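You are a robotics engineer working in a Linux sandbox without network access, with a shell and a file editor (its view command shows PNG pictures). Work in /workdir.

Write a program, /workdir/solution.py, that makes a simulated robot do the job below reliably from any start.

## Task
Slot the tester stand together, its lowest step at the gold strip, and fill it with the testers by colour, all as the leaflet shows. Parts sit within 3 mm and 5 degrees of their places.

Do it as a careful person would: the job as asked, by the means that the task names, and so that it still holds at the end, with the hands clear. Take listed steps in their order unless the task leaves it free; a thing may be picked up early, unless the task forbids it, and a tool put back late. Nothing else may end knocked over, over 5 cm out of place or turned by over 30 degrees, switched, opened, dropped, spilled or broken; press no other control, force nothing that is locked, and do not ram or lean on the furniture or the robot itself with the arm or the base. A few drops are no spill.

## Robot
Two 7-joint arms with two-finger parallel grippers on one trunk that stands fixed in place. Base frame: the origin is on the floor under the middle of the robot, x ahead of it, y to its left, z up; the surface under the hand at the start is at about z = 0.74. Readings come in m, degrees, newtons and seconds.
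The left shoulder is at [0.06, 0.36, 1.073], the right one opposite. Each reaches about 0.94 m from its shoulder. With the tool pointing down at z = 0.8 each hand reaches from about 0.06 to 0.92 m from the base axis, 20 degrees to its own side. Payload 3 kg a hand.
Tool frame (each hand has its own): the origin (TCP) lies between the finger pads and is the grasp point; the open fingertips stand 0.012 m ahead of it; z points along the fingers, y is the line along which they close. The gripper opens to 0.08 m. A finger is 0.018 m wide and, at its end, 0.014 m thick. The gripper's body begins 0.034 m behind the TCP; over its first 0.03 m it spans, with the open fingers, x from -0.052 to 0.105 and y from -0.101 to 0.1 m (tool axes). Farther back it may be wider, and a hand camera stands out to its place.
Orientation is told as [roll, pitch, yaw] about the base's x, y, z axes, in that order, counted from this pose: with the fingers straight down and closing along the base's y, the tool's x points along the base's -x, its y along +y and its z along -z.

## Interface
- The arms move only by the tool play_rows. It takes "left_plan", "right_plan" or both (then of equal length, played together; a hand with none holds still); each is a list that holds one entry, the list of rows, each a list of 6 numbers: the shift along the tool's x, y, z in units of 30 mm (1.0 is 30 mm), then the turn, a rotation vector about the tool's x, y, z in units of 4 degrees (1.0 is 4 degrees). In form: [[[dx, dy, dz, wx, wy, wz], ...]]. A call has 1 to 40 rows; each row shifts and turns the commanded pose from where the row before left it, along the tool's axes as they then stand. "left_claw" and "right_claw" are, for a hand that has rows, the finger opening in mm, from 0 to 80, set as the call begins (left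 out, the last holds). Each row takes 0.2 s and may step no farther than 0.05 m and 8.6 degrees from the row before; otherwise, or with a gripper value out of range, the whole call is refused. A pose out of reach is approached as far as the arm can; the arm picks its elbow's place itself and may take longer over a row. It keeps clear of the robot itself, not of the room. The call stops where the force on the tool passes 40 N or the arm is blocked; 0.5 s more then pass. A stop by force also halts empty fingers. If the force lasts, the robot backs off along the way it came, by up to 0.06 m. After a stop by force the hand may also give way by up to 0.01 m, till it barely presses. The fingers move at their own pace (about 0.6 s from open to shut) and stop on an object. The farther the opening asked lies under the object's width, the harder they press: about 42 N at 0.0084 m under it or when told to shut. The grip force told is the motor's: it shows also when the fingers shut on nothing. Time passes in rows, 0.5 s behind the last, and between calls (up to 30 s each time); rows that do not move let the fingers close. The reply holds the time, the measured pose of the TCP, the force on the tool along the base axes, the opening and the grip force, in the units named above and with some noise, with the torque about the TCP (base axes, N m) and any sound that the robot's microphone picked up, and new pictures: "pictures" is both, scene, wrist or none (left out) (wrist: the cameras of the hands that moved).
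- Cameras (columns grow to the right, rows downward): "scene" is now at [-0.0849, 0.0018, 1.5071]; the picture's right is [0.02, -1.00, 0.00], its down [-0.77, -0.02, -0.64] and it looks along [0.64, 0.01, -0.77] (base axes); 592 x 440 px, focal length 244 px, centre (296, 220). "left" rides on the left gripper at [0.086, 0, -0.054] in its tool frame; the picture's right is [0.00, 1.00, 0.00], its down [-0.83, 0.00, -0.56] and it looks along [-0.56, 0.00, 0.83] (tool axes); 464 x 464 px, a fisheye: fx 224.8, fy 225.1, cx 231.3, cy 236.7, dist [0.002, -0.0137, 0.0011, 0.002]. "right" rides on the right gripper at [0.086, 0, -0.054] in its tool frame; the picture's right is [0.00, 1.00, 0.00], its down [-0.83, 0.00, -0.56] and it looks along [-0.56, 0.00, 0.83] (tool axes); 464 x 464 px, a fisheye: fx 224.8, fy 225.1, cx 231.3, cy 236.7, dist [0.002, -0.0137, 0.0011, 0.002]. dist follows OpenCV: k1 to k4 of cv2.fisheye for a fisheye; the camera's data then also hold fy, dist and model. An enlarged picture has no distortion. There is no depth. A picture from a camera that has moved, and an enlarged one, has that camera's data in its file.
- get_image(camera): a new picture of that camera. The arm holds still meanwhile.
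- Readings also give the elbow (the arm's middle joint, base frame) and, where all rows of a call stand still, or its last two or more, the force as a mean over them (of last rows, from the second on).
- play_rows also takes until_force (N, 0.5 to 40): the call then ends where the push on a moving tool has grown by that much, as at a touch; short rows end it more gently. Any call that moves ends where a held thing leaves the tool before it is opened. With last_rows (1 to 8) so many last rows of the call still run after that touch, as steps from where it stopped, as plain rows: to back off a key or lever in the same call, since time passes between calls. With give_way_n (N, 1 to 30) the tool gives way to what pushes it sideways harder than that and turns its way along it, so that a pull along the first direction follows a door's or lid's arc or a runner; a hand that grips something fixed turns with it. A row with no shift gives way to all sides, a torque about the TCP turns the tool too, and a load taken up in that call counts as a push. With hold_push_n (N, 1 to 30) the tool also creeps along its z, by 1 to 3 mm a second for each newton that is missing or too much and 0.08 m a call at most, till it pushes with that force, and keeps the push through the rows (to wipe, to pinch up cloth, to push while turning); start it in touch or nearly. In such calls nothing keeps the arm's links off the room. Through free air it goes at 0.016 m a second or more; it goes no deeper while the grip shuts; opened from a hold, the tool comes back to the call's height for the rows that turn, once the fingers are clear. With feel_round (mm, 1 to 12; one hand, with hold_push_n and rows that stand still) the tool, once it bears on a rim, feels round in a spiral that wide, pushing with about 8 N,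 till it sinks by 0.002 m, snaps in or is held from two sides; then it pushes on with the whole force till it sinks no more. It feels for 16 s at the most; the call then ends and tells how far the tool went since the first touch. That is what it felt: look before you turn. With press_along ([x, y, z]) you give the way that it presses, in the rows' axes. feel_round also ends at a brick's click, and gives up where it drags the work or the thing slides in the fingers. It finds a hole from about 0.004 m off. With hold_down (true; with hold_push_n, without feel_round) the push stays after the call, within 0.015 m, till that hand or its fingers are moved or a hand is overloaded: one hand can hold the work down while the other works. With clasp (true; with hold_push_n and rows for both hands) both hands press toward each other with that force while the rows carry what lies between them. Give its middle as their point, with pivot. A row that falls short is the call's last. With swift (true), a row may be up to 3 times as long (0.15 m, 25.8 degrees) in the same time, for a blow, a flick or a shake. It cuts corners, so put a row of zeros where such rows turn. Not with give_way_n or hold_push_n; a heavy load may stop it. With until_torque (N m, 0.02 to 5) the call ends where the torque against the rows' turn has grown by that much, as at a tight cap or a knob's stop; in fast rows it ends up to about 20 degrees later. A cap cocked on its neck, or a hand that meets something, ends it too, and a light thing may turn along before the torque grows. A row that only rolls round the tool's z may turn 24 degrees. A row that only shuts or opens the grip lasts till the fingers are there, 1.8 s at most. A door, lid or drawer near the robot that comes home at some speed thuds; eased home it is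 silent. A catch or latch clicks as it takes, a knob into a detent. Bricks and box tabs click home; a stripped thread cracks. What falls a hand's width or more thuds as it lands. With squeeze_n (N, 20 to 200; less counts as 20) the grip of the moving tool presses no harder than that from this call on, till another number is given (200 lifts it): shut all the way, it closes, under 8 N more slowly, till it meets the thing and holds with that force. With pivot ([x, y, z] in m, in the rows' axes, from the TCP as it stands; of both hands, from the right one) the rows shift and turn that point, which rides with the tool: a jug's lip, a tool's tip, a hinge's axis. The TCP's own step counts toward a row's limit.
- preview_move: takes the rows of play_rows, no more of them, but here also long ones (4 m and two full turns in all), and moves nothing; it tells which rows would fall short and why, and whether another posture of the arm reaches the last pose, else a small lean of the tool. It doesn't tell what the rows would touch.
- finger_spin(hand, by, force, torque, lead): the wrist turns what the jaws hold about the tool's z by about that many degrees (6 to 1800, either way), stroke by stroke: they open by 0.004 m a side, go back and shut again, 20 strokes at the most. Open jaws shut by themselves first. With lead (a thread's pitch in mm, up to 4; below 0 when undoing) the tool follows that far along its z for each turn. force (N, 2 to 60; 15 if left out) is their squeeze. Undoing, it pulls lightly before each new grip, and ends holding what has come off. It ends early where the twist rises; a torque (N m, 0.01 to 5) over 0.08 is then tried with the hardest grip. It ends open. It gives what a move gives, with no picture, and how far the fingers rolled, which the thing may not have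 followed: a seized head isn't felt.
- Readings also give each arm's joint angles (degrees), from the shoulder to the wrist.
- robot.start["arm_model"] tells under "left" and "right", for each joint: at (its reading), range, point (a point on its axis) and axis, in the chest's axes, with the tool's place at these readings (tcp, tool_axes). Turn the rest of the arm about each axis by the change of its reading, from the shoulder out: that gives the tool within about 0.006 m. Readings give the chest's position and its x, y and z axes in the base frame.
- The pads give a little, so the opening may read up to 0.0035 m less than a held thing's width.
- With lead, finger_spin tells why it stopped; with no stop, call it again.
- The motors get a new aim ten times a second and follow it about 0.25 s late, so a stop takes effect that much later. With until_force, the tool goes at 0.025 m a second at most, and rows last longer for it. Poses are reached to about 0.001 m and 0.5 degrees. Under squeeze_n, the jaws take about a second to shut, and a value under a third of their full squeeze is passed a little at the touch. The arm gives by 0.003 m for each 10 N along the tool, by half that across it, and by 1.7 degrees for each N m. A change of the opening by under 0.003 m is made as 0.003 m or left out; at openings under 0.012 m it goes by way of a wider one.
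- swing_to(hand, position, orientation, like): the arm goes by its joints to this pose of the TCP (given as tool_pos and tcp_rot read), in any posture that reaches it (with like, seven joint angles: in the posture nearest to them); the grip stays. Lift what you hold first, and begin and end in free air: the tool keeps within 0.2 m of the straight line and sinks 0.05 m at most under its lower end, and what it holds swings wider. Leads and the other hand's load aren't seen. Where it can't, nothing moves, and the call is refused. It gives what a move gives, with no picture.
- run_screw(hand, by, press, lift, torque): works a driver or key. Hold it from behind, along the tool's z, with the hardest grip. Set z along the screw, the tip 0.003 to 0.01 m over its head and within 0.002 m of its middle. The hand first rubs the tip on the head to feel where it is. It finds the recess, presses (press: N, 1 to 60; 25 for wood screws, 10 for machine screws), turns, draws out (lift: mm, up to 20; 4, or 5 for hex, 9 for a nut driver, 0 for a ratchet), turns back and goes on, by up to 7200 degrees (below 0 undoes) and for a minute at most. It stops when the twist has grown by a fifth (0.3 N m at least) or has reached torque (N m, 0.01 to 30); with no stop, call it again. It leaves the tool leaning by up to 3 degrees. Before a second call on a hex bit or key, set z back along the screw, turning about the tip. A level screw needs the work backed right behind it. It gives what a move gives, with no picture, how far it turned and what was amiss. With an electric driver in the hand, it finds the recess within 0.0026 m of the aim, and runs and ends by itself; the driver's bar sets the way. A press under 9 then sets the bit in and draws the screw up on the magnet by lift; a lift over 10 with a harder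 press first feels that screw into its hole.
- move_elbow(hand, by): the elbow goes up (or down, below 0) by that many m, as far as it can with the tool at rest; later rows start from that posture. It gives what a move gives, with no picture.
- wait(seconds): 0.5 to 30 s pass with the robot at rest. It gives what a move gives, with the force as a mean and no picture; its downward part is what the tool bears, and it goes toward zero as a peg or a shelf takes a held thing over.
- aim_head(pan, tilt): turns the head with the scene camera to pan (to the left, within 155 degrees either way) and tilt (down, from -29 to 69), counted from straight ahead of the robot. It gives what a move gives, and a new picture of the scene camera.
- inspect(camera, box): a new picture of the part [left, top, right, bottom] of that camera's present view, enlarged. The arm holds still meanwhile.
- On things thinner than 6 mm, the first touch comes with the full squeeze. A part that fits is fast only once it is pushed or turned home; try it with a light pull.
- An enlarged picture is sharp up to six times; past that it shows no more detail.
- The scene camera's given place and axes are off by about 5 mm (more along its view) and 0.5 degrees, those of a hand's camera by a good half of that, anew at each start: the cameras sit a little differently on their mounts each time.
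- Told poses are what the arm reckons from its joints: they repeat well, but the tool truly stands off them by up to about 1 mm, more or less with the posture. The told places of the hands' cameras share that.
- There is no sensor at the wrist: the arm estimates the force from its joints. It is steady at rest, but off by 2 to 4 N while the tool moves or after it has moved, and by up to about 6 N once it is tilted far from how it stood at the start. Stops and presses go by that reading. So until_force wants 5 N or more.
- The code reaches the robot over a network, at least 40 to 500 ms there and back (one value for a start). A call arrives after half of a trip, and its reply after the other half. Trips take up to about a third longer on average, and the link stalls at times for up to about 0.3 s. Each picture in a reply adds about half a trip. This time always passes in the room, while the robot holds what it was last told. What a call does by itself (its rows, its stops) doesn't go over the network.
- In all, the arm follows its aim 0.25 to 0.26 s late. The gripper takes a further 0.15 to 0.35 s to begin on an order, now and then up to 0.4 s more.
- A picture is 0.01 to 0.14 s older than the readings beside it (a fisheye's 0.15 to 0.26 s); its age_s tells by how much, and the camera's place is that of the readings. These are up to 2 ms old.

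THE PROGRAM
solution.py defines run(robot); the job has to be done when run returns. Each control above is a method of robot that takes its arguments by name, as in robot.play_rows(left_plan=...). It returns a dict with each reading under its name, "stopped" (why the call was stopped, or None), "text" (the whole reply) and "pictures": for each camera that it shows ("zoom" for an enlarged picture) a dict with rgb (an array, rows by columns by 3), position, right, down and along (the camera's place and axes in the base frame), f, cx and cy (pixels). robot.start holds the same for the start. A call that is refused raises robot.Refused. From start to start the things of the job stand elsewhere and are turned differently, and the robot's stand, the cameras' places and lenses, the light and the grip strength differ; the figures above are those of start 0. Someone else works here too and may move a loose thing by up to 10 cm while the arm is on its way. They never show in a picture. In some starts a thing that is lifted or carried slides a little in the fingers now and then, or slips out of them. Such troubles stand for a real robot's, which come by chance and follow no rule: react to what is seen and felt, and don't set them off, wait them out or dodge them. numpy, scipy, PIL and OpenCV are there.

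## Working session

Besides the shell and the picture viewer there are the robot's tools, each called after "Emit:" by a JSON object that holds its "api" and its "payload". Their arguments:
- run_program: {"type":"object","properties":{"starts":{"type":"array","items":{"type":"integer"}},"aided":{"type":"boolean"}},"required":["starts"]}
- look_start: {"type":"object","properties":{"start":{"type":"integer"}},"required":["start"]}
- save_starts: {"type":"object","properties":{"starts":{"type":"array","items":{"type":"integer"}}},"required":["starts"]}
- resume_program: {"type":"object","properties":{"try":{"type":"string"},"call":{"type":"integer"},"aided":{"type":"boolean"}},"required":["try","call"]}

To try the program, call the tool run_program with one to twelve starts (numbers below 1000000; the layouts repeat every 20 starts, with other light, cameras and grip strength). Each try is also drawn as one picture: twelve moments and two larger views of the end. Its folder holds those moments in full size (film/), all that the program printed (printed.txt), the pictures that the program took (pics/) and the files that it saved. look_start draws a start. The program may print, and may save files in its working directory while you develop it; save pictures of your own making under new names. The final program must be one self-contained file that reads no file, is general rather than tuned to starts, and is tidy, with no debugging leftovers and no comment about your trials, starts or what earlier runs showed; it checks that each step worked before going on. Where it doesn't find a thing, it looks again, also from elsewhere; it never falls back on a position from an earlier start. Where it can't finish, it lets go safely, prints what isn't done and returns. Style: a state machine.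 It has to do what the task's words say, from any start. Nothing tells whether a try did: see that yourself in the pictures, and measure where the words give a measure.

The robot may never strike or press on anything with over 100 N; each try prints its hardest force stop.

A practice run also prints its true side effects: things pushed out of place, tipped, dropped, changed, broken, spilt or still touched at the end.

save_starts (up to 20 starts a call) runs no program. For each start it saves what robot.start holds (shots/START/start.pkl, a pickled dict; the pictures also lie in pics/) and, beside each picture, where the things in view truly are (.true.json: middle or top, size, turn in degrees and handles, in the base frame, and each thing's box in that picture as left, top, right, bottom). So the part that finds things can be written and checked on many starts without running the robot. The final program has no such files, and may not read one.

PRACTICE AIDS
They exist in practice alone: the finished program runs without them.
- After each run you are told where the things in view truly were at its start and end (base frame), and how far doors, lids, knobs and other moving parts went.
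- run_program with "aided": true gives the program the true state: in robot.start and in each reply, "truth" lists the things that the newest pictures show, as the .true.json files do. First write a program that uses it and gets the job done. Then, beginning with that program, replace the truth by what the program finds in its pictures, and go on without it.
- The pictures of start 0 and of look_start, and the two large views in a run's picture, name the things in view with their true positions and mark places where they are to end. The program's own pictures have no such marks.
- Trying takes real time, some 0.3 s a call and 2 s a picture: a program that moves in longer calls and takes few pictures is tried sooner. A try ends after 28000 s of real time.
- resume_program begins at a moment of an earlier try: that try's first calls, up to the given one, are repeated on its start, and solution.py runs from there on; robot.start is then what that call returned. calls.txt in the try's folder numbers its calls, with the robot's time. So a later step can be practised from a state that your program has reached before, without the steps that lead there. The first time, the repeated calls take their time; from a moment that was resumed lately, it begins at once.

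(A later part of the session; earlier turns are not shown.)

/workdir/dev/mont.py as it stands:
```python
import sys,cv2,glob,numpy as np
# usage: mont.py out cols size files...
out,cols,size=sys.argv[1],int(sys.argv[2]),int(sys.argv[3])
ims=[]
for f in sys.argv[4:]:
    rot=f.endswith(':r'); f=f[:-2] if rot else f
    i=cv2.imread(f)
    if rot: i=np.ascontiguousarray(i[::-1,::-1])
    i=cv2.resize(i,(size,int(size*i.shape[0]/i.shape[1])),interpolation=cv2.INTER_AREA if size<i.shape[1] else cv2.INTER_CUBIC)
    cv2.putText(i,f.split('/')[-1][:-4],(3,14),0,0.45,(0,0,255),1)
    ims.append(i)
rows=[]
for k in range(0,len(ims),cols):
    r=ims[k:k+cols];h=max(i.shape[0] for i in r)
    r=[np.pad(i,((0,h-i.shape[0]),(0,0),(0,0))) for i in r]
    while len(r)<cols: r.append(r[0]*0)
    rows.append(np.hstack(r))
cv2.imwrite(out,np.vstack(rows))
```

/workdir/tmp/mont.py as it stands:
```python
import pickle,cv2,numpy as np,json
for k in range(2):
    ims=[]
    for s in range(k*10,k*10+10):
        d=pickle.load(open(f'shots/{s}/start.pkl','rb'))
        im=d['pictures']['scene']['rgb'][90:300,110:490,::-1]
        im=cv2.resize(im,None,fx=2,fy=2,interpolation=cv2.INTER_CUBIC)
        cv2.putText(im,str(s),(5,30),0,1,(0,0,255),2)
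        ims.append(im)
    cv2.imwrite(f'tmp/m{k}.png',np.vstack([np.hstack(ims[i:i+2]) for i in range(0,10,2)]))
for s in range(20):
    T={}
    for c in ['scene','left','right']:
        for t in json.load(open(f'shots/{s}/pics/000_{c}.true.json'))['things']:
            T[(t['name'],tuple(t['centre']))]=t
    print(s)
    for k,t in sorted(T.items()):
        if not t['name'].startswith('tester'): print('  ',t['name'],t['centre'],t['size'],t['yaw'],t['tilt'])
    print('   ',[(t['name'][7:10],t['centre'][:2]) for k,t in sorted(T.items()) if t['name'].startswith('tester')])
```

View /workdir/tmp/m.png

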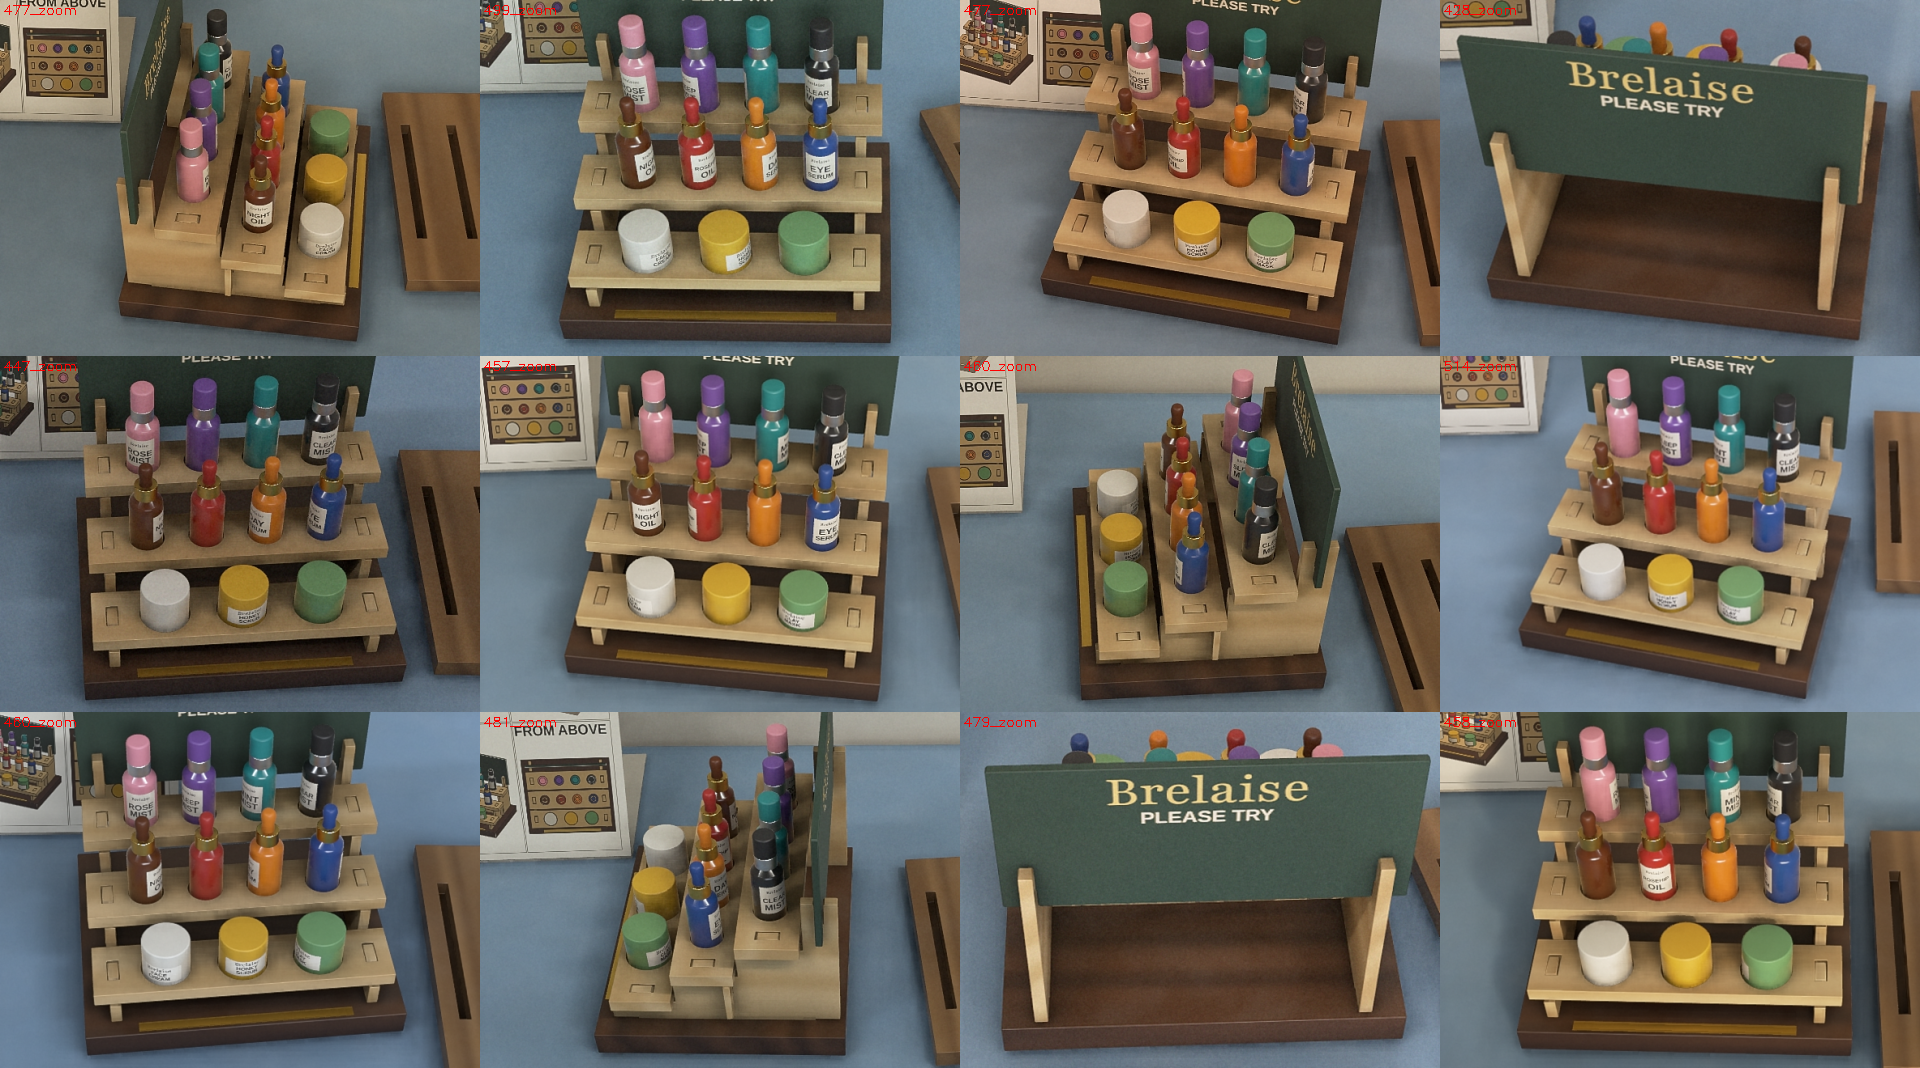

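```bash
cd /workdir; cat src/50_world.py | head -c 29900
```

```text
# ---------------------------------------------------------------------------------------------------
# The things of the job, and where they are
# ---------------------------------------------------------------------------------------------------

# The leaflet's steps from the top one down, each from left to right as seen from the gold strip.
LEAFLET_ROWS = (
    ("spray", SPRAY, BOTTLE_POCKETS, ("pink", "purple", "teal", "black")),
    ("dropper", DROPPER, BOTTLE_POCKETS, ("brown", "red", "orange", "blue")),
    ("pot", POT, POT_POCKETS, ("white", "yellow", "green")),
)
TESTER_MATERIALS = {"black": "black sign", "brown": "brown walnut"}
POCKET_FLOOR = 4
SEATED_WITHIN = 5.5  # the most that any point of a seated thing may seem to stand too high
UPRIGHT_WITHIN = 7   # and the most that it may seem to lean
MOST_FAILURES = 12   # for one thing


@dataclass
class Grip:
    tool: np.ndarray  # the tool's pose in the thing's frame
    width: float      # the gap between the fingers when they hold it
    opening: float    # the gap while they go round it
    cost: float = 0.0
    lying: bool = False  # whether it is for a thing on its side, or bottom up

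    @property
    def release(self):
        return self.width + (6 if self.lying else 8)

    def squared(self, local):
        """A thing's pose in the fingers, set midway between the pads and square to them."""
        return nudge(change_of(local @ self.tool) * (1, 0, 1, 0, 1, 0)) @ inverse(self.tool)


@dataclass(eq=False)
class Thing:
    name: str
    shape: Shape
    looks: Looks = None
    grips: list = ()
    turns: tuple = (0,)       # turns about its upright axis that leave it the same
    seat: np.ndarray = None   # its place on the plinth
    depth: float = 0.0        # how far it slides down into that place
    bite: float = 0.0         # the last stretch of that, over which it can no longer catch
    supports: tuple = ()      # the things that take it there
    entry: tuple = ()         # poses, counted from the seat, by which it goes in
    most_tilt: float = 45.0   # beyond this it counts as lying, and needs a grip for that
    parent: object = None     # the plinth, the rack or the arm that bears it; None on the table
    local: np.ndarray = None  # its pose on the parent; None while it is not found
    fallen: Looks = None      # how a tester shows on its side
    grip: Grip = None         # how the fingers hold it
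    grasped: np.ndarray = None  # its pose in the fingers when they shut, or after it last slid in them
    lost_at: np.ndarray = None  # its last pose before it went missing
    failures: int = 0         # steps with it that went wrong
    lost_after: int = 0       # how many of them came before it last went missing
    bad_plans: tuple = ()     # the plans of those steps
    catches: int = 0          # times that it caught on its way in

    @property
    def pose(self):
        return self.local if self.parent is None else self.parent.pose @ self.local

    @property
    def surroundings(self):
        return apply(self.pose, 1.1 * self.shape.skin)

    @property
    def is_round(self):
        return isinstance(self.shape, Turned)

    @property
    def is_lying(self):
        return tilt_of(self.pose) > self.most_tilt

    @property
    def upright_grips(self):
        return [grip for grip in self.grips if not grip.lying]

    def picks(self, grip):
        """The tool's poses for a grip, one for each of the thing's turns."""
        return [self.pose @ turn(z=yaw) @ grip.tool for yaw in self.turns]

    def set(self, pose, parent=None):
        self.parent, self.local = parent, pose if parent is None else inverse(parent.pose) @ pose

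    def hold(self, arm, grip, pose):
        self.parent, self.grip = arm, grip
        self.local = self.grasped = grip.squared(inverse(arm.pose) @ pose)

    def forget(self):
        self.lost_at, self.lost_after = self.pose, self.failures
        self.parent = self.local = None

    def height_over(self, pose, goal):
        """How far the thing at pose stands over the goal, at its worst point."""
        points = np.zeros((1, 3)) if self.is_round else self.shape.skin
        return float((apply(pose, points) - apply(goal, points))[:, 2].max())

    def is_seated_at(self, pose):
        """Whether a thing that was put in its seat stands right at the measured pose."""
        return self.height_over(pose, self.pose) < SEATED_WITHIN and tilt_of(pose) < UPRIGHT_WITHIN


def corner_first(along, height, tilt):
    """A cheek tipped over the front corner of its tenon."""
    return shift(along - 80, 0, height - 14) @ turn(y=-tilt) @ shift(80, 0, 14)


def cheek_grips():
    """By its faces from above; on its side, aslant by the edges of its post."""
    grips = [Grip(tool_pose((along, 0, height), yaw, lean), 9, 26, cost) for along, height, yaw, lean, cost in (
        (31, 64, 0, 20, 0), (24, 70, 0, 11, 0.5), (24, 76, 0, 20, 1.2), (24, 76, 0, 30, 1.4), (24, 76, 180, -24, 1.6))]
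    for height, side, way, lean in product((107, 126), (1, -1), (1, -1), (25, 45)):
        tool = shift(87, 0, height) @ turn(x=-side * 90) @ tool_pose((0, 0, 11.6), way * side * 90, way * lean)
        grips.append(Grip(tool, 30, 44, lean / 200, lying=True))
    return grips


def brace_grips():
    """By its faces from above; on its side, by its edges."""
    grips = [Grip(tool_pose((-50, 0, 30), 0, lean), 6, 24, abs(lean) / 50) for lean in (0, 12, -10)]
    by_edges = [shift(-70, side * 10.2, 20) @ turn(x=-side * 90) @ DOWN for side in (1, -1)]
    return grips + [Grip(tool, 40, 54, lying=True) for tool in by_edges]


def shelf_grips(webs):
    """By the web between two pockets; bottom up, by its edges."""
    grips = [Grip(tool_pose((x, 0, 17.2), 90), 26.5, 35, abs(x) / 100) for x in webs]
    return grips + [Grip(shift(x, 0, -1.5), 54, 68, abs(x) / 100, lying=True) for x in (0, -40, 40)]


def make_parts(plinth):
    """The stand's parts, in the order in which they go on."""
    # The corner dips into the slot and slides up to its end; then the rest of the tenon is sure to fit.
    entry = (corner_first(4, 20, 4), corner_first(4, 8, 4), corner_first(-1.2, 8, 4), corner_first(-1.2, 7, 0))
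    cheeks = tuple(Thing(f"{side} cheek", CHEEK, grips=cheek_grips(), seat=shift(x, 5) @ turn(z=90),
                         depth=14, bite=10, supports=(plinth,), entry=entry, most_tilt=10)
                   for side, x in (("left", -CHEEK_X), ("right", CHEEK_X)))
    brace = Thing("cross brace", BRACE, grips=brace_grips(), turns=(0, 180), seat=shift(0, 10, 12),
                  depth=40, bite=16, supports=cheeks)
    sign = Thing("header sign", SIGN, grips=[Grip(tool_pose((-55, 0, 89), 0, 20), 6, 24)], turns=(0, 180),
                 seat=shift(0, 92, 99), depth=36, bite=10, supports=cheeks)
    shelves = []
    for name, (middle, height) in zip(("pot shelf", "middle shelf", "top shelf"), STEPS):
        shape, webs = (POT_SHELF, (-32, 32)) if name == "pot shelf" else (BOTTLE_SHELF, (0, -50, 50))
        shelves.append(Thing(name, shape, shelf_looks(shape), shelf_grips(webs), turns=(0, 180),
                             seat=shift(0, middle + 5, height), depth=12, bite=8, supports=cheeks, most_tilt=90))
    return [*cheeks, brace, *shelves, sign]


def tester_grips(shape):
    """By the cap from above; on its side, aslant by the cap, or straight down by its body, foot or cap."""
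    (height, width), slants = ((31, 39.5), (36, 48)) if shape is POT else ((71, 18.5), (45, 55))
    grips = [Grip(tool_pose((x, 0, height), 0, lean), width, width + 13, cost)
             for x, lean, cost in ((0, 20, 0), (0, 28, 0.2), (0, 10, 0.25), (0, 0, 0.5), (-5, 45, 1.6), (0, -35, 1.6))]
    cap, body = (-3, 0, height + 3 * (shape is POT)), 2 * shape.radius - 0.5
    grips += [Grip(tool_pose(cap, 0, lean), width, width + 13, lying=True) for lean in slants]
    places = [(19, body, 0)] if shape is POT else [(36, body, 0), (11, body, 0.6), (66, width, 0.6)]
    grips += [Grip(turn(z=roll) @ tool_pose((-5, 0, place), 0, 90) @ turn(z=way), size, size + 11, cost, lying=True)
              for (place, size, cost), way, roll in product(places, (0, 180), (0, 7.5))]
    if shape is POT:
        grips += [Grip(tool_pose((0, 0, 20.5), 0, 90) @ turn(z=roll), 40.5, 54, 0.3, lying=True) for roll in (90, -90)]
    return grips


def make_testers(shelves):
    """The testers, in the order in which they go in."""
    testers = []
    for (kind, shape, pockets, colours), shelf in zip(LEAFLET_ROWS, shelves[::-1]):
        for x, colour in zip(pockets, colours):
            materials = TESTER_MATERIALS.get(colour, colour)
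            testers.append(Thing(f"{colour} {kind}", shape, tester_looks(shape, materials), tester_grips(shape),
                                 turns=tuple(range(0, 360, 15)), seat=shelf.seat @ shift(x, 0, POCKET_FLOOR),
                                 depth=12 - POCKET_FLOOR, supports=(shelf,), fallen=lying_looks(shape, materials)))
    return testers


class World:
    """What is known of the table, kept up to date from the pictures."""

    def __init__(self):
        self.plinth = Thing("plinth", PLINTH, PLINTH_LOOKS)
        self.rack = Thing("rack", RACK, RACK_LOOKS)
        self.leaflet = Thing("leaflet", LEAFLET, LEAFLET_LOOKS)
        self.parts = make_parts(self.plinth)
        self.cheeks, self.brace, self.shelves, self.sign = self.parts[:2], self.parts[2], self.parts[3:6], self.parts[6]
        self.racked = [*self.cheeks, self.brace, self.sign]
        self.testers = make_testers(self.shelves)
        self.things = [self.plinth, self.rack, self.leaflet] + self.parts + self.testers
        self.table = None  # the outline of the table's top

    def children(self, parent):
        return [thing for thing in self.things if thing.parent is parent and thing.local is not None]

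    def missing(self):
        return [thing for thing in self.things if thing.local is None]

    def unseated(self):
        return [thing for thing in self.parts + self.testers if thing.parent is not self.plinth]

    def waiting(self):
        """What is still to be seated, in order; a tester that was given up doesn't hold up the others."""
        return [thing for thing in self.unseated() if not (thing.is_round and thing.failures >= MOST_FAILURES)]

    def sought(self):
        """The thing that has to be found before the work goes on, or None: the next one, or one that was dropped."""
        waiting = self.waiting()
        return next((thing for thing in waiting if thing.local is None and (thing is waiting[0] or thing.grip)), None)

    def held(self):
        return [thing for thing in self.things if isinstance(thing.parent, Arm)]

    def note_losses(self):
        """Forget what has left the fingers, and a part that was found again but can't be got at."""
        for thing in self.held():
            if thing.parent.is_empty:
                thing.forget()
        for part in self.children(None) + self.children(self.rack):
            if part in self.parts and part.lost_at is not None and part.failures > part.lost_after + 3:
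                part.forget()

    def frame_of(self, root):
        """The root with the flat parts that it bears."""
        return [root] + [child for child in self.children(root) if not child.is_round]

    def loose_testers(self):
        return [thing for thing in self.children(None) if thing.is_round]

    def solids(self, without=()):
        return [solid for thing in self.things if thing.local is not None and thing not in without
                for solid in moved(thing.shape.solids, thing.pose)]

    def on_table(self, points, margin):
        return all(cv2.pointPolygonTest(self.table, (float(x), float(y)), True) > margin for x, y, *_ in points)

    def area_round(self, pose, reach):
        return overlap(self.table, rectangle(-reach, reach, -reach, reach) + pose[:2, 3])

    def fit_group(self, members, root, views, prior, jumps=2):
        """Measure the pose of root by the edges of members, which are root itself or things that it bears."""
        shape = Shape()
        for member in members:
            shape.add(member.shape, inverse(root.pose) @ member.pose)
        level = inverse(root.pose) @ shift(*root.pose[:3, 3]) @ turn(z=yaw_of(root.pose))
        return fit_pose(shape, views, root.pose, prior, self.solids(members), level, jumps)

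    def measure(self, thing, views, within=5.0):
        """Measure a thing that stands on the table, with all that it bears."""
        if thing.is_round:
            return fit_pose(thing.shape, views, thing.pose, (within, within, 0, 0, 0, 0), self.solids([thing]))
        prior = (within, within, 0, 0, 0, 1 + within / 5)
        return self.fit_group(self.frame_of(thing), thing, views, prior, jumps=2 + (within > 10))

    def align(self, view):
        """Set a far camera right against the stand, for one picture."""
        fit = self.fit_group(self.frame_of(self.plinth), self.plinth, [view], (3, 3, 3, 0.1, 0.1, 0.2))
        if fit.quality > 0.5:
            view.pose = self.plinth.pose @ inverse(fit.pose) @ view.pose
        return view

    def measure_seat(self, thing, seat, view):
        """Where a thing's seat is, judged by the parts that take it."""
        members = thing.supports if thing.is_round else self.frame_of(self.plinth)
        fit = self.fit_group(members, self.plinth, [view], (1.2, 1.2, 1.2, 0, 0, 0.3), jumps=1)
        return (fit.pose if fit.quality > 0.4 else self.plinth.pose) @ seat

    def measure_hold(self, thing, views):
        """Measure how a thing sits in the fingers; tells whether the pictures show it there."""
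        arm, blockers, best = thing.parent, self.solids([thing]), None
        if arm.is_empty:
            return False
        start, pivot = arm.pose @ thing.grasped, inverse(thing.grasped)
        for drop, slide, twist in ((0, 1.2, 0.5), (6, 5, 2), (18, 5, 2), (6, 10, 14)):
            prior = (slide, 1, slide, 0.5, twist, 0.5)
            fit = fit_pose(thing.shape, views, raised(start, -drop), prior, blockers, pivot)
            if best is None or fit.beats(best):
                best = fit
            if best.quality > 0.85:
                break
        thing.set(best.pose, arm)
        square = thing.grip.squared(thing.local)
        if best.quality > 0.5 and (distance(best.pose, start) > 3 or angle_between(best.pose, start) > 1.5):
            thing.grasped = square
        if len(views) > 1:  # how it lies across the fingers is for the hand's own camera to tell
            across = (0, 0.8, 0, 0.2, 0, 0.2)
            fit = fit_pose(thing.shape, views[:1], arm.pose @ square, across, blockers, inverse(square), jumps=1)
            thing.set(fit.pose, arm)
        return best.quality > 0.3

    def measure_seated(self, thing, views, seat):
        """Measure a thing that should be in its seat, but may be perched on it or lean out of it."""
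        blockers, half = self.solids([thing]), thing.depth / 2
        fit = fit_pose(thing.shape, views, seat, (1.5, 1.5, 3, 1, 1, 1), blockers)
        others = []
        if fit.quality < 0.85:
            others += [fit_pose(thing.shape, views, raised(seat, half), (3, 3, half, 2, 3, 1), blockers, jumps=3)]
        if fit.quality < 0.6 and thing.is_round:
            leaning = [raised(seat, half) @ turn(*lean) for lean in circle(20, 8)]
            others += [fit_pose(thing.shape, views, start, (2, 2, 2, 5, 5, 0), blockers, jumps=3) for start in leaning]
        other = max(others, key=lambda other: other.quality, default=fit)
        return other if other.beats(fit) else fit

    def note_perched(self, things, view):
        """Count seated things as loose again where they show lifted out of their seats; tells whether any does."""
        for thing in things:
            fit = self.measure_seated(thing, [view], thing.pose)
            if fit.quality > 0.55 and not thing.is_seated_at(fit.pose):
                thing.set(fit.pose)
        return any(thing.parent is not self.plinth for thing in things)

    def find(self, thing, views, near=None, upright=False):
        """Look for a thing on the table, or on its part near a pose; tells whether it was found."""
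        if thing in self.racked:
            return thing.local is not None
        area = self.table if near is None else self.area_round(near, 150)
        blockers = self.solids([thing] + self.children(thing))
        found = thing.looks.find(views, blockers, area)
        if thing.fallen and not upright and (not found or found[0][0] < 0.6):
            found += [(0.85 * merit, pose) for merit, pose in thing.fallen.find(views, blockers, area)]
        if thing in self.shelves:
            found = [(merit, pose) for merit, pose in found if shelf_kind(views, pose) is thing.shape]
        merit, pose = max(found, key=lambda item: item[0], default=(0, None))
        if merit < 0.3:
            return False
        thing.set(pose)
        if thing is self.rack:
            for part, (_, slot) in zip(self.racked, RACK_SLOTS):
                if part.local is None:
                    part.parent, part.local = thing, slot
        return True

    def landings(self, thing):
        """Where to look for a part that went missing or a tester that fell, before the whole table is searched."""
        if thing.lost_at is None or thing.is_round and thing.grip is None:
            return []
        return [thing.lost_at] + [self.rack.pose, self.plinth.pose] * (thing in self.racked)

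    def find_dropped(self, thing, views, near):
        """Look for a thing near a pose, and at its seat; tells whether it was found."""
        seat = self.plinth.pose @ thing.seat
        if thing.is_round and (self.find(thing, views, near) or distance(near, seat) > 150):
            return thing.local is not None
        fit = self.measure_seated(thing, views, seat)
        if not thing.is_round:
            fit = self.measure_fallen(thing, views, near, fit)
        if fit and fit.quality > 0.45:
            on_rack = clearance(apply(fit.pose, thing.shape.skin), moved(RACK.solids, self.rack.pose)) < 3
            thing.set(fit.pose, self.rack if on_rack else None)
        return thing.local is not None

    def measure_fallen(self, part, views, near, seated):
        """The best fit of a part that lies in any way near a pose, or the one at its seat; None if it doesn't show."""
        blockers = self.solids([part])
        clear, dull = ("sign black", "white grey wood") if part is self.sign else ("wood yellow", "rack")
        tints = ((clear, self.solids([part, self.plinth, self.rack])), (dull, blockers))
        table = box(*np.c_[self.table.min(0), self.table.max(0)].ravel(), TABLE_Z, TABLE_Z)
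        clues = Clues(part.shape, views, near, tints, blockers, table)
        fits = [fit_pose(part.shape, views, start, (8, 6, 6, 6, 4, 4), blockers, clues.middle, jumps=3)
                for start in clues.likely_poses(6)]
        in_rack = [self.rack.pose @ slot @ shift(along, 0, abs(along) / 2) @ turn(y=-along / 4)
                   for shape, slot in RACK_SLOTS if shape is part.shape for along in (0, 15, -15)]
        fits += [fit_pose(part.shape, views, start, (8, 2, 4, 3, 3, 1), blockers, jumps=3) for start in in_rack]
        return max((fit for fit in [seated, *fits] if clues.score(fit.pose) > 0.03), default=None,
                   key=lambda fit: fit.quality ** 2 * np.sqrt(fit.count * clues.score(fit.pose)))

    def track(self, thing, view, least_shown=0.0):
        """Follow a thing that stands on the table in a new picture; tells whether the picture shows it."""
        fit = self.measure(thing, [view])
        if fit.count < 25 or fit.shown < least_shown:
            return False
        standing_tester = thing.is_round and thing.pose[2, 3] < TABLE_Z + 10
        may_lie = standing_tester and thing.lost_at is not None and fit.quality < 0.8  # end-on, a pot seems to stand
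        if may_lie or thing.is_round and thing.is_lying:
            return self.find(thing, [view], near=thing.pose)
        if distance(fit.pose, thing.pose) > 3 and not thing.is_round:  # one edge may have been taken for another
            unmoved = self.measure(thing, [view], within=1)
            fit = fit if fit.beats(unmoved) else unmoved
        if fit.quality < 0.6 and not thing.is_round:
            wide = self.measure(thing, [view], within=16)
            fit = wide if wide.beats(fit) else fit
        mistaken = standing_tester and thing.looks.score([view], fit.pose, self.solids([thing])) < 0.25  # by its colour
        if fit.quality > 0.5 and not mistaken:
            thing.set(fit.pose)
            return True
        if thing in (self.plinth, self.rack):
            return self.find_loaded(thing, [view], fit)
        if thing in self.racked:
            return fit.quality > 0.4
        return self.find(thing, [view], near=thing.pose, upright=fit.quality > 0.5)

    def find_loaded(self, thing, views, here):
        """Look for the plinth or the rack, with what it bears, all round its last place; here is its fit there."""
        former, fits = thing.pose, []
        by_colour = thing.looks.find(views, self.solids([thing] + self.children(thing)), self.table)
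        around = [shift(*offset) @ former for offset in np.r_[circle(40, 6), circle(80, 12)]]
        for start in around + [pose for _, pose in by_colour]:
            thing.set(start)
            fits.append(self.measure(thing, views, within=20))
        fit = max(fits, key=lambda fit: fit.quality ** 3 * fit.count)
        fit = fit if fit.quality > 0.55 and fit.beats(here) else here
        thing.set(fit.pose if fit.quality > 0.4 else former)
        return fit.quality > 0.4

    def track_around(self, point, view, target):
        """Follow the target and what stands near the point; tells whether the picture shows the target."""
        shown = self.track(target, view)
        for thing in self.children(None):
            if thing not in (target, self.leaflet) and np.linalg.norm(thing.pose[:2, 3] - point[:2]) < 200:
                self.track(thing, view, least_shown=0.7 if thing.is_round else 0.3)
        return shown
```

```bash
cd /workdir; ls runs/063_start400/ | grep -E "^(ov|st|job)_1(3|4)" | tr '\n' ' '; python3 dev/mont.py tmp/m.png 3 560 runs/063_start400/ov_133.jpg runs/063_start400/ov_140.jpg runs/063_start400/ov_145.jpg; cat tmp/st.py; cat dev/log.py
```

```text
job_130.pkl job_136.pkl job_138.pkl job_143.pkl ov_133.jpg ov_138.jpg ov_140.jpg ov_145.jpg st_133.pkl st_138.pkl st_140.pkl st_145.pkl # load a Job from a job_###.pkl (offline)
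exec(open('/workdir/dev/dbg.py').read())
np.set_printoptions(precision=1,suppress=True,linewidth=200)
class R:
    class Refused(Exception): pass
def set_arm(a,pose,gap=None):
    j=a.chain.solve([pose])[0][0]; ang=Rotation.from_matrix((pose@inverse(DOWN))[:3,:3]).as_euler('xyz',degrees=True)
    a.link.reply=dict(a.link.reply,**{a.side+'_tool_pos':pose[:3,3]/1000,a.side+'_tcp_rot':ang,a.side+'_joint angles':j}); a.aim=pose
    if gap is not None: a.link.reply[a.side+'_finger_gap']=gap/1000
def job_of(d,n):
    st=pickle.load(open(f'/workdir/runs/{d}/job_{n:03d}.pkl','rb')); s=int(d.split('start')[1])%20
    r=R(); r.start=pickle.load(open(f'/workdir/shots/{s}/start.pkl','rb')); r.start.update(st['start']); J=Job(r)
    nm=lambda p:getattr(p,'name',getattr(p,'side',None)); P={nm(x):x for x in J.world.things+J.arms}; P[None]=None
    for k,(l,p,f) in st['things'].items(): P[k].local,P[k].parent,P[k].grasped,P[k].grip=l,P[p],l,(P[k].grips or [None])[0]
    for a,c,m in zip(J.arms,st['corr'],st['aim']): a.camera_correction=c; set_arm(a,m)
    J.scene_correction,J.world.table,J.workplace=st['scene'],st['table'].reshape(-1,2),st['workplace']
    return J,P


# ===================== DEV LOGGING (not part of the final program) =====================
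import time as _time, pickle as _pickle, traceback as _tb
_log=open('log.txt','w'); _J=[None]; _n=[0]; _fits=[]; _calls=[0]
np.set_printoptions(precision=1,suppress=True,linewidth=200)
def L(*a):
    t=_J[0].link.reply['time_s'] if _J[0] else 0
    print('%5.1f #%d'%(t,_calls[0]),*a,file=_log,flush=True)
def _six(p): return np.r_[p[:3,3],yaw_of(p)]
_NAMES={id(v):k for k,v in list(globals().items()) if isinstance(v,Shape)}
_fit_pose=fit_pose
def fit_pose(shape,views,pose,prior,blockers=(),pivot=np.eye(4),jumps=2):
    f=_fit_pose(shape,views,pose,prior,blockers,pivot,jumps)
    if hasattr(views[0],'tag'):
      L('      fit',_NAMES.get(id(shape),'group%d'%len(shape.solids)),'pr',prior[0],'d',change_of(inverse(pose@pivot)@f.pose@pivot),'q %.2f'%f.quality,f.count,'%.1f'%f.shown)
      for v in views:
        if not hasattr(v,'ov'): v.ov=cv2.resize((v.rgb[...,::-1]*255).astype(np.uint8),None,fx=2,fy=2,interpolation=cv2.INTER_CUBIC)
        P,_=shape.edges(apply(inverse(f.pose),v.eye)); P=apply(f.pose,P); ok=np.ones(len(P),bool)
        for s in list(blockers)+v.hand: ok&=~s.hides(v.eye,P+unit(v.eye-P),-0.2)
        for u in (v.pixels(P[ok])+0.5)*2-0.5:
            if 0<=u[0]<v.ov.shape[1]-1 and 0<=u[1]<v.ov.shape[0]-1: v.ov[int(u[1]+.5),int(u[0]+.5)]=(0,255,0) if f.quality>0.5 else (0,0,255)
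        _dirty[v.tag]=v
    return f
_dirty={}
def _flush():
    for k,v in _dirty.items(): cv2.imwrite('ov_%03d.jpg'%k,v.ov,[1,88])
    _dirty.clear()
_look=Arm.look
def look(self,*a,**k):
    v=_look(self,*a,**k); v.tag=_calls[0]; L('   LOOK',self.side,v.tag); _snap(v); return v
Arm.look=look
def _snap(v):
    J=_J[0]; W=J.world
    st={'things':[(t.name,None if t.local is None else t.pose,getattr(t.parent,'name',getattr(t.parent,'side',None))) for t in W.things],
        'corr':{a.side:a.camera_correction for a in J.arms},'scene':J.scene_correction,'tools':{a.side:(a.pose,a.gap,a.joints) for a in J.arms},
        'truth':J.link.reply.get('truth')}
    _pickle.dump(st,open('st_%03d.pkl'%_calls[0],'wb'))
_call=Link.call
def call(self,control,**a):
    _flush(); _calls[0]+=1
    try: r=_call(self,control,**a)
    except Exception as e: L('   REFUSED',control,e); raise
    side=a.get('hand') or ('left' if 'left_plan' in a else 'right')
    if control not in('aim_head','wait'):
        opt={k:v for k,v in a.items() if k in('until_force','hold_push_n','feel_round','left_claw','right_claw')}
        extra=[l for l in r['text'].split('\n') if not l.startswith(('time_s','left_','right_','chest','head pan','stopped in')) and l.strip() and 'joints allow' not in l]
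        L('   ',control[:5],side[0],len(a.get(side+'_plan',[[]])[0]),opt or '',np.array(r[side+'_tool_pos'])*1000,np.array(r[side+'_tcp_rot']),'F',np.array(r[side+'_contact_force']),'gap %.1f'%(r[side+'_finger_gap']*1000),('STOP '+r['stopped'].split('; the commanded')[0].split('): ')[-1][:90]) if r['stopped'] else '',' | '.join(extra)[:200])
    return r
Link.call=call
_close=Link.close_up
def close_up(self,camera,*a):
    _calls[0]+=1; v=_close(self,camera,*a)
    if len(a)>2: v.tag=_calls[0]; L('   SIDE',camera,v.tag,'f %.0f'%v.focal[0])
    return v
Link.close_up=close_up
_find=World.find
def find(self,thing,views,near=None,**k):
    r=_find(self,thing,views,near,**k)
    if thing.looks is not None: L('   find',thing.name,r,_six(thing.pose) if r else '','LYING' if r and thing.is_lying else '','near' if near is not None else '')
    return r
World.find=find
_fb=World.find_dropped
def find_dropped(self,b,*a):
    r=_fb(self,b,*a); L('   DROPPED',b.name,r,change_of(b.pose) if r else ''); return r
World.find_dropped=find_dropped
_slide=Job.slide_in
def slide_in(self,plan,goal):
    home=goal@inverse(plan.thing.local); _miss[0]=-1
    r=_slide(self,plan,goal); L('   SLIDE',plan.thing.name,plan.arm.side[0],r<=HOME_WITHIN,'end-home',plan.arm.pose[:3,3]-home[:3,3],'miss %.1f'%_miss[0],'fails',plan.thing.failures); return r
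_miss=[0]; _tmiss=Thing.height_over
def miss(self,a,b): _miss[0]=_tmiss(self,a,b); return _miss[0]
Thing.height_over=miss
_seated=World.measure_seated
def measure_seated(self,thing,views,seat):
    r=_seated(self,thing,views,seat); L('   SEATED',thing.name,'q %.2f'%r.quality,'h %.1f'%_tmiss(thing,r.pose,seat)); return r
World.measure_seated=measure_seated
_hold=World.measure_hold
def measure_hold(self,thing,view,*a):
    g=thing.grasped; r=_hold(self,thing,view,*a)
    if thing.local is not None and thing.grasped is not g: L('   SLID',thing.name,change_of(thing.grasped@inverse(g)))
    if not r: L('   HOLD False',thing.name)
    return r
World.measure_hold=measure_hold
Job.slide_in=slide_in
def _pname(p): return getattr(p,'name',getattr(p,'side',None))
def _save(J):
    st={'things':{t.name:(t.local,_pname(t.parent),t.failures) for t in J.world.things},'corr':[a.camera_correction for a in J.arms],
        'aim':[a.aim for a in J.arms],'scene':J.scene_correction,'table':J.world.table,'workplace':J.workplace,'calls':_calls[0],
        'lost':{t.name:(t.lost_at,next((i for i,g in enumerate(t.grips) if g is t.grip),None)) for t in J.world.things},
        'start':{k:J.link.robot.start[k] for k in('arm_model','chest position','chest axes')}}
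    _pickle.dump(st,open('job_%03d.pkl'%_calls[0],'wb'))
def _restore(robot,st):
    robot.start.update(st['start']); robot.start['pictures']=robot.aim_head(pan=0,tilt=50)['pictures']; st['table']=st['table'].reshape(-1,2); J=Job(robot); P={_pname(x):x for x in J.world.things+J.arms}; P[None]=None
    for n,(l,p,f) in st['things'].items(): P[n].local,P[n].parent,P[n].grasped,P[n].grip=l,P[p],l,(P[n].grips or [None])[0]
    for n,(l,g) in st.get('lost',{}).items(): P[n].lost_at,P[n].grip=l,None if g is None else P[n].grips[g]
    for a,c,m in zip(J.arms,st['corr'],st['aim']): a.camera_correction,a.aim=c,m
    J.scene_correction,J.world.table,J.workplace=st['scene'],st['table'],st['workplace']; _calls[0]=st['calls']
    J.survey=J.choose; J.surveyed=True
    return J
def _wrap(name):
    f=getattr(Job,name)
    def g(self,*a,**k):
        p=self.plan; t=_time.process_time()
        L('STATE',name,*((p.thing.name,p.arm.side,'turn',p.turn,'grip',[i for i,x in enumerate(p.thing.grips) if x is p.grip],'seating',p.seating) if p and name in('take','put') else [getattr(x,'name','') for x in a[:1]]))
        if name=='choose': _save(self)
        r=f(self,*a,**k); _flush()
        if name=='survey': L('workplace',None if self.workplace is None else _six(self.workplace))
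        return r
    setattr(Job,name,g)
_fc=fit_camera
def fit_camera(*a):
    c,f=_fc(*a); L('   camera',change_of(c),_six(f.pose),'q %.2f'%f.quality); return c,f
for _s in ('recover','set_aside','look_for','report','survey','choose','take','put','check','hand_over','finish','failed','search','draw_plinth','review','relocate','lost','lay_down','shove'):
    if hasattr(Job,_s): _wrap(_s)
def run(robot):
    _J[0]=_restore(robot,_pickle.loads(RESUME)) if 'RESUME' in globals() else Job(robot)
    if 'dev_setup' in globals(): dev_setup(_J[0])
    try: _J[0].run()
    except BaseException: L(_tb.format_exc()); raise
    finally: _flush()
```

View /workdir/tmp/m.png

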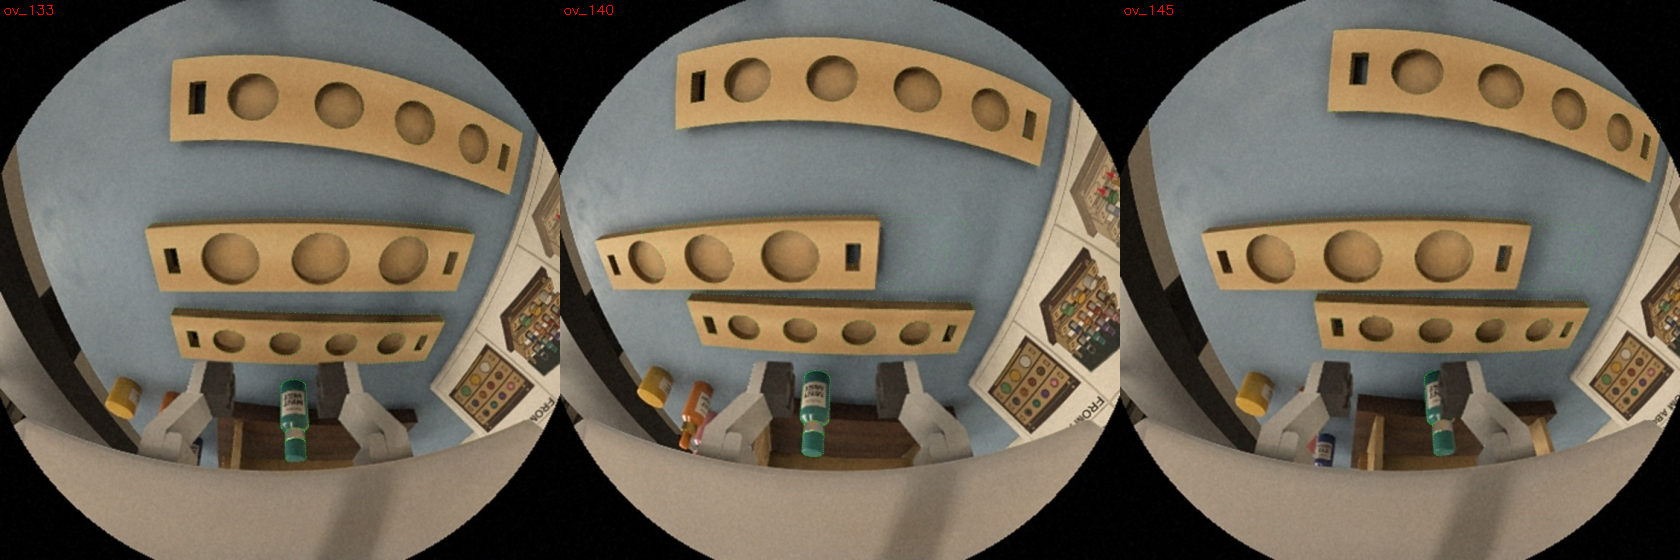

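```bash
cd /workdir; cat src/25_finding.py
```

```text
# ---------------------------------------------------------------------------------------------------
# Finding things, by colour first
# ---------------------------------------------------------------------------------------------------

CELL = 4.0


@dataclass
class Looks:
    """How a thing shows on the table: patches of (materials, weight, points) that count for or against it."""
    shape: Shape
    rest: np.ndarray  # the shape's pose over its spot on the table
    yaws: range
    patches: list
    least_quality: float = 0.0  # of the edges' fit

    def __post_init__(self):
        self.patches = [(names.split(), weight, np.array(points, float)) for names, weight, points in self.patches]

    def matches(self, view, area, count):
        """The spots within the area, a convex outline, where the patches suit a picture best."""
        rim = int(max(np.hypot(*points[:, :2].T).max() for _, _, points in self.patches) / CELL) + 2
        xs, ys = (np.arange(low - rim * CELL, high + rim * CELL, CELL) for low, high in zip(area.min(0), area.max(0)))
        rows, columns = len(xs) - 2 * rim, len(ys) - 2 * rim
        scores = np.zeros((len(self.yaws), rows, columns), np.float32)
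        for materials, weight, points in self.patches:
            for z in np.unique(points[:, 2]):
                pixels = view.pixels(grid(xs, ys, [TABLE_Z + z])).reshape(len(xs), len(ys), 2)
                layer = sample(view.share(materials), pixels) * np.float32(weight / len(points))
                for score, yaw in zip(scores, self.yaws):
                    for i, j in (apply(turn(z=yaw), points[points[:, 2] == z])[:, :2] / CELL).round().astype(int) + rim:
                        score += layer[i:i + rows, j:j + columns]
        outline = ((area - area.min(0))[:, ::-1] / CELL).astype(np.int32)
        inside = cv2.fillConvexPoly(np.zeros_like(scores[0]), outline, 1)
        best, best_yaw = scores.max(0) * inside, scores.argmax(0)
        for _ in range(count):
            i, j = np.unravel_index(best.argmax(), best.shape)
            if best[i, j] > 0.2:
                yield shift(xs[i + rim], ys[j + rim], TABLE_Z) @ turn(z=self.yaws[best_yaw[i, j]])
            cv2.circle(best, (int(j), int(i)), int(30 / CELL), -1, -1)

    def score(self, views, spot, blockers):
        """How well the patches suit all the pictures, leaving out what is hidden."""
        total = 0.0
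        for materials, weight, points in self.patches:
            points = apply(spot, points)
            shares = [sample(view.share(materials), view.pixels(points)[None])[0] for view in views]
            shares = np.concatenate([share[view.shows(points, blockers)] for share, view in zip(shares, views)])
            total += weight * shares.sum() / max(len(shares), 0.5 * len(points))
        return total

    def find(self, views, blockers, area):
        """All likely places, the best first, as (merit, pose); none of them overlaps a blocker."""
        count = 10 if isinstance(self.shape, Turned) else 3
        spots, found = [spot for view in views for spot in self.matches(view, area, count)], []
        scored = sorted(((self.score(views, spot, blockers), spot) for spot in spots), key=lambda item: -item[0])
        for score, spot in scored:
            known = any(distance(spot @ self.rest, pose) < 20 for _, pose in found)
            if score > 0.25 and not known and not self.shape.overlaps(spot @ self.rest, blockers):
                prior = (5, 5, 0, 0, 0, 2.5 * (len(self.yaws) > 1))
                fit = fit_pose(self.shape, views, spot @ self.rest, prior, blockers, pivot=inverse(self.rest))
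                if fit.quality > self.least_quality:
                    found.append((score * fit.quality * min(1, 0.4 + fit.shown), fit.pose))
        return sorted(found, key=lambda item: -item[0])


class Clues:
    """The search for a flat part that may lie in any way.

    Each picture marks the cells of a block of space: 1 where it shows the part's materials, -1 where it doesn't, and
    about 0 where the cell is hidden, or a known thing or the room round the table accounts for them.
    """
    STEP = 5.0

    def __init__(self, shape, views, near, tints, blockers, table):
        """Each tint is some of the part's materials, with the solids that may show them too."""
        axes = [np.arange(middle - 270, middle + 270, self.STEP) for middle in near[:2, 3]]
        axes.append(TABLE_Z + np.arange(0, 210, self.STEP))
        self.cells, self.eyes, self.marks = grid(*axes), [view.eye for view in views], []
        for view in views:
            image, over_table = -1, view.covered([table])
            for materials, alike in tints:
                telling = cv2.erode(over_table * (1 - view.covered(alike)), None)
                image += view.share(materials.split()) * (1.1 + 0.9 * telling)
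            rows = [sample(image, view.pixels(row)[None])[0] * view.shows(row, blockers)
                    for row in np.array_split(self.cells, 40)]
            self.marks.append(np.concatenate(rows).reshape([len(axis) for axis in axes]))
        core = np.concatenate([Solid(part.pose, (part.half - 4) * (part.half > 6)).skin(18) for part in shape.solids])
        self.middle, self.core = shift(*core.mean(0)), core - core.mean(0)
        self.faces = np.ptp(shape.skin, axis=0).min() / np.ptp(shape.skin, axis=0)

    def scores(self, middles, marks):
        """The marks that the part covers with its middle at each pose; a picture counts by how large it shows there."""
        places, total = ((spread(self.core, middles) - self.cells[0]) / self.STEP).T, 0
        for eye, block in zip(self.eyes, marks):
            area = np.abs(unit(eye - middles[:, :3, 3])[:, None] @ middles[:, :3, :3])[:, 0] @ self.faces
            total += (area + 0.2) * map_coordinates(block, places, order=1).mean(0)
        return total / len(marks)

    def score(self, pose):
        return self.scores((pose @ self.middle)[None], self.marks)[0]

    def ranked(self, middles, marks):
        return middles[np.argsort(-self.scores(middles, marks))]

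    def likely_poses(self, count):
        """The best of many random trials, improved step by step, each also turned over; no two are alike."""
        random = np.random.default_rng(0)
        agreed = gaussian_filter(np.maximum(np.mean(self.marks, 0, float), 0) ** 2, 2) + 1e-6
        blurred = [gaussian_filter(block, 1.5) for block in self.marks]
        cells = random.choice(self.cells, 30000, p=agreed.ravel() ** 2 / np.sum(agreed ** 2))
        turns = Rotation.from_quat(random.normal(size=(len(cells), 4)))
        places = cells - turns.apply(random.choice(self.core, len(cells)))
        middles = nudges(np.c_[places, turns.as_rotvec(degrees=True)])
        middles = np.concatenate([self.ranked(middles, marks)[:150] for marks in ([agreed], blurred)])
        for marks, scatters in ((blurred, (15, 10, 7, 5)), (self.marks, (7, 5, 3, 2, 1.5, 1))):
            for scatter in scatters:
                changes = random.normal(size=(24, len(middles), 6)) * scatter * (2, 1, 1, 2, 1, 1)
                changes *= random.random(changes.shape) < 0.4
                trials = np.array([middles] + [middles @ nudges(change) for change in changes])
                middles = trials[np.argmax([self.scores(trial, marks) for trial in trials], 0), range(len(middles))]
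        best = []
        for middle in self.ranked(middles, self.marks):
            points = cKDTree(apply(middle, self.core))
            if len(best) < count and all(points.query(apply(other, self.core))[0].max() > 18 for other in best):
                best.append(middle)
        return [middle @ turn(x=roll) @ inverse(self.middle) for middle in best for roll in (0, 180)]


def border(x, y, z):
    points = slab(-x, x, -y, y, z)
    return points[(np.abs(points[:, :2]) > (x - 1, y - 1)).any(1)]


def rings(radius, heights, count=6):
    return [(*point, z) for z in heights for point in circle(radius, count)]


def shelf_looks(shape):
    rails = np.r_[slab(-120, 120, -22, -22, 12, 16), slab(-120, 120, 22, 22, 12, 16), slab(-100, 100, 0, 0, 12)]
    patches = [("wood yellow", 1, rails), ("wood yellow", -0.7, border(134, 36, 12))]
    return Looks(shape, np.eye(4), range(-90, 90, 4), patches)


def tester_looks(shape, materials):
    if shape is POT:
        inside, around = rings(13, (20, 40)) + rings(5, (40,)), rings(34, (20, 40), 10)
    else:
        inside, around = rings(7, (8, 48)) + rings(2, (76, 83)), rings(27, (8, 48, 83), 8)
    return Looks(shape, np.eye(4), range(1), [(materials, 1.2, inside), (materials, -1, around)], 0.44)


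def lying_looks(shape, materials):
    """A tester on its side, its top toward +x. A label may hide the colour of its lower half."""
    radius, half = shape.radius, shape.height / 2
    if shape is POT:
        top, body = grid([10, 14, 18], [-10, 0, 10], [radius]), grid([-16, -8], [-10, 0, 10], [radius])
    else:
        top, body = grid([31, 35, 39], [-2, 2], [radius]), grid([-39, 3], [-7, 0, 7], [radius])
    around = np.r_[grid([-half, 0, half], [-radius - 14, radius + 14], [radius]),
                   grid([-half - 14, half + 14], [0], [radius])]
    patches = [(materials, 0.6, top), (materials + " white" * (shape is POT), 0.6, body), (materials, -1, around)]
    return Looks(shape, shift(-half, 0, radius) @ turn(y=90), range(0, 360, 8), patches, 0.48)


def loaded_rack():
    shape = Shape().add(RACK, np.eye(4))
    for part, slot in RACK_SLOTS:
        shape.add(part, slot)
    return shape


PLINTH_LOOKS = Looks(PLINTH, shift(z=26), range(-180, 180, 5), [
    ("walnut brown", 0.7, slab(-125, 125, -85, 102, 26, 30)), ("walnut brown", -0.6, border(150, 127, 26)),
    ("yellow wood orange", 0.4, slab(-80, 80, -105, -105, 26))])
RACK_LOOKS = Looks(loaded_rack(), shift(z=20), range(-180, 180, 5), [
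    ("sign black", 0.6, grid(range(-115, 116, 23), [-75], [35, 60, 108])),
    ("rack wood walnut", 0.5, slab(-125, 125, -50, 85, 20, 30)), ("table shade", -0.5, border(127, 87, 20)),
    ("sign black", -0.6, grid([-140, 140], [-75], [35, 60, 108]))])
LEAFLET_LOOKS = Looks(LEAFLET, np.eye(4), range(-30, 31, 5), [
    ("white grey", 0.6, apply(LEAFLET_FACE, np.r_[grid([0], range(-200, 201, 25), [8]),
                                                  grid([0], [-205, 205], [30, 60, 90])])),
    ("white grey", -0.6, slab(-14, -14, -200, 200, 0)), ("table shade", 0.2, grid([-10, 10, 30], [-235, 235], [0])),
    ("table shade", -1, apply(LEAFLET_FACE, grid([0], range(-200, 201, 40), [30, 90]))),
    ("walnut brown wood rack sign", 0.5, apply(LEAFLET_FACE, grid([0], range(-180, -39, 20), [45, 60, 75])))])


def shelf_kind(views, pose):
    """The shelf whose pockets suit the pictures best."""
    def quality(pockets, radius):
        rims = Shape()
        for x in pockets:
            rims.rim(circle(radius, 32, (x, 0)), 12)
        return fit_pose(rims, views, pose, (1, 1, 0, 0, 0, 0), jumps=0).quality

    return POT_SHELF if quality(POT_POCKETS, 21) > quality(BOTTLE_POCKETS, 14.85) else BOTTLE_SHELF


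def table_outline(view):
    """The convex outline of the table's top; seen at two levels, so that its side faces are left out."""
    xs, ys = np.arange(100, 1100, CELL), np.arange(-850, 850, CELL)
    levels = [grid(xs, ys, [z]).reshape(len(xs), len(ys), 3) for z in (TABLE_Z, TABLE_Z - 30)]
    outlines = []
    for points in levels:
        blue = sample(view.share(["table", "shade"]), view.pixels(points)) > 0.6
        wide = cv2.morphologyEx(blue.astype(np.uint8), cv2.MORPH_OPEN, np.ones((9, 9), np.uint8))
        outlines.append(cv2.convexHull(points[wide > 0][:, :2].astype(np.float32)))
    return overlap(*outlines)


def overlap(outline, other):
    """The outline of what two convex outlines have in common."""
    corners = cv2.intersectConvexConvex(np.float32(outline), np.float32(other))[1]
    return np.float32(outline) if corners is None else corners[:, 0]
```

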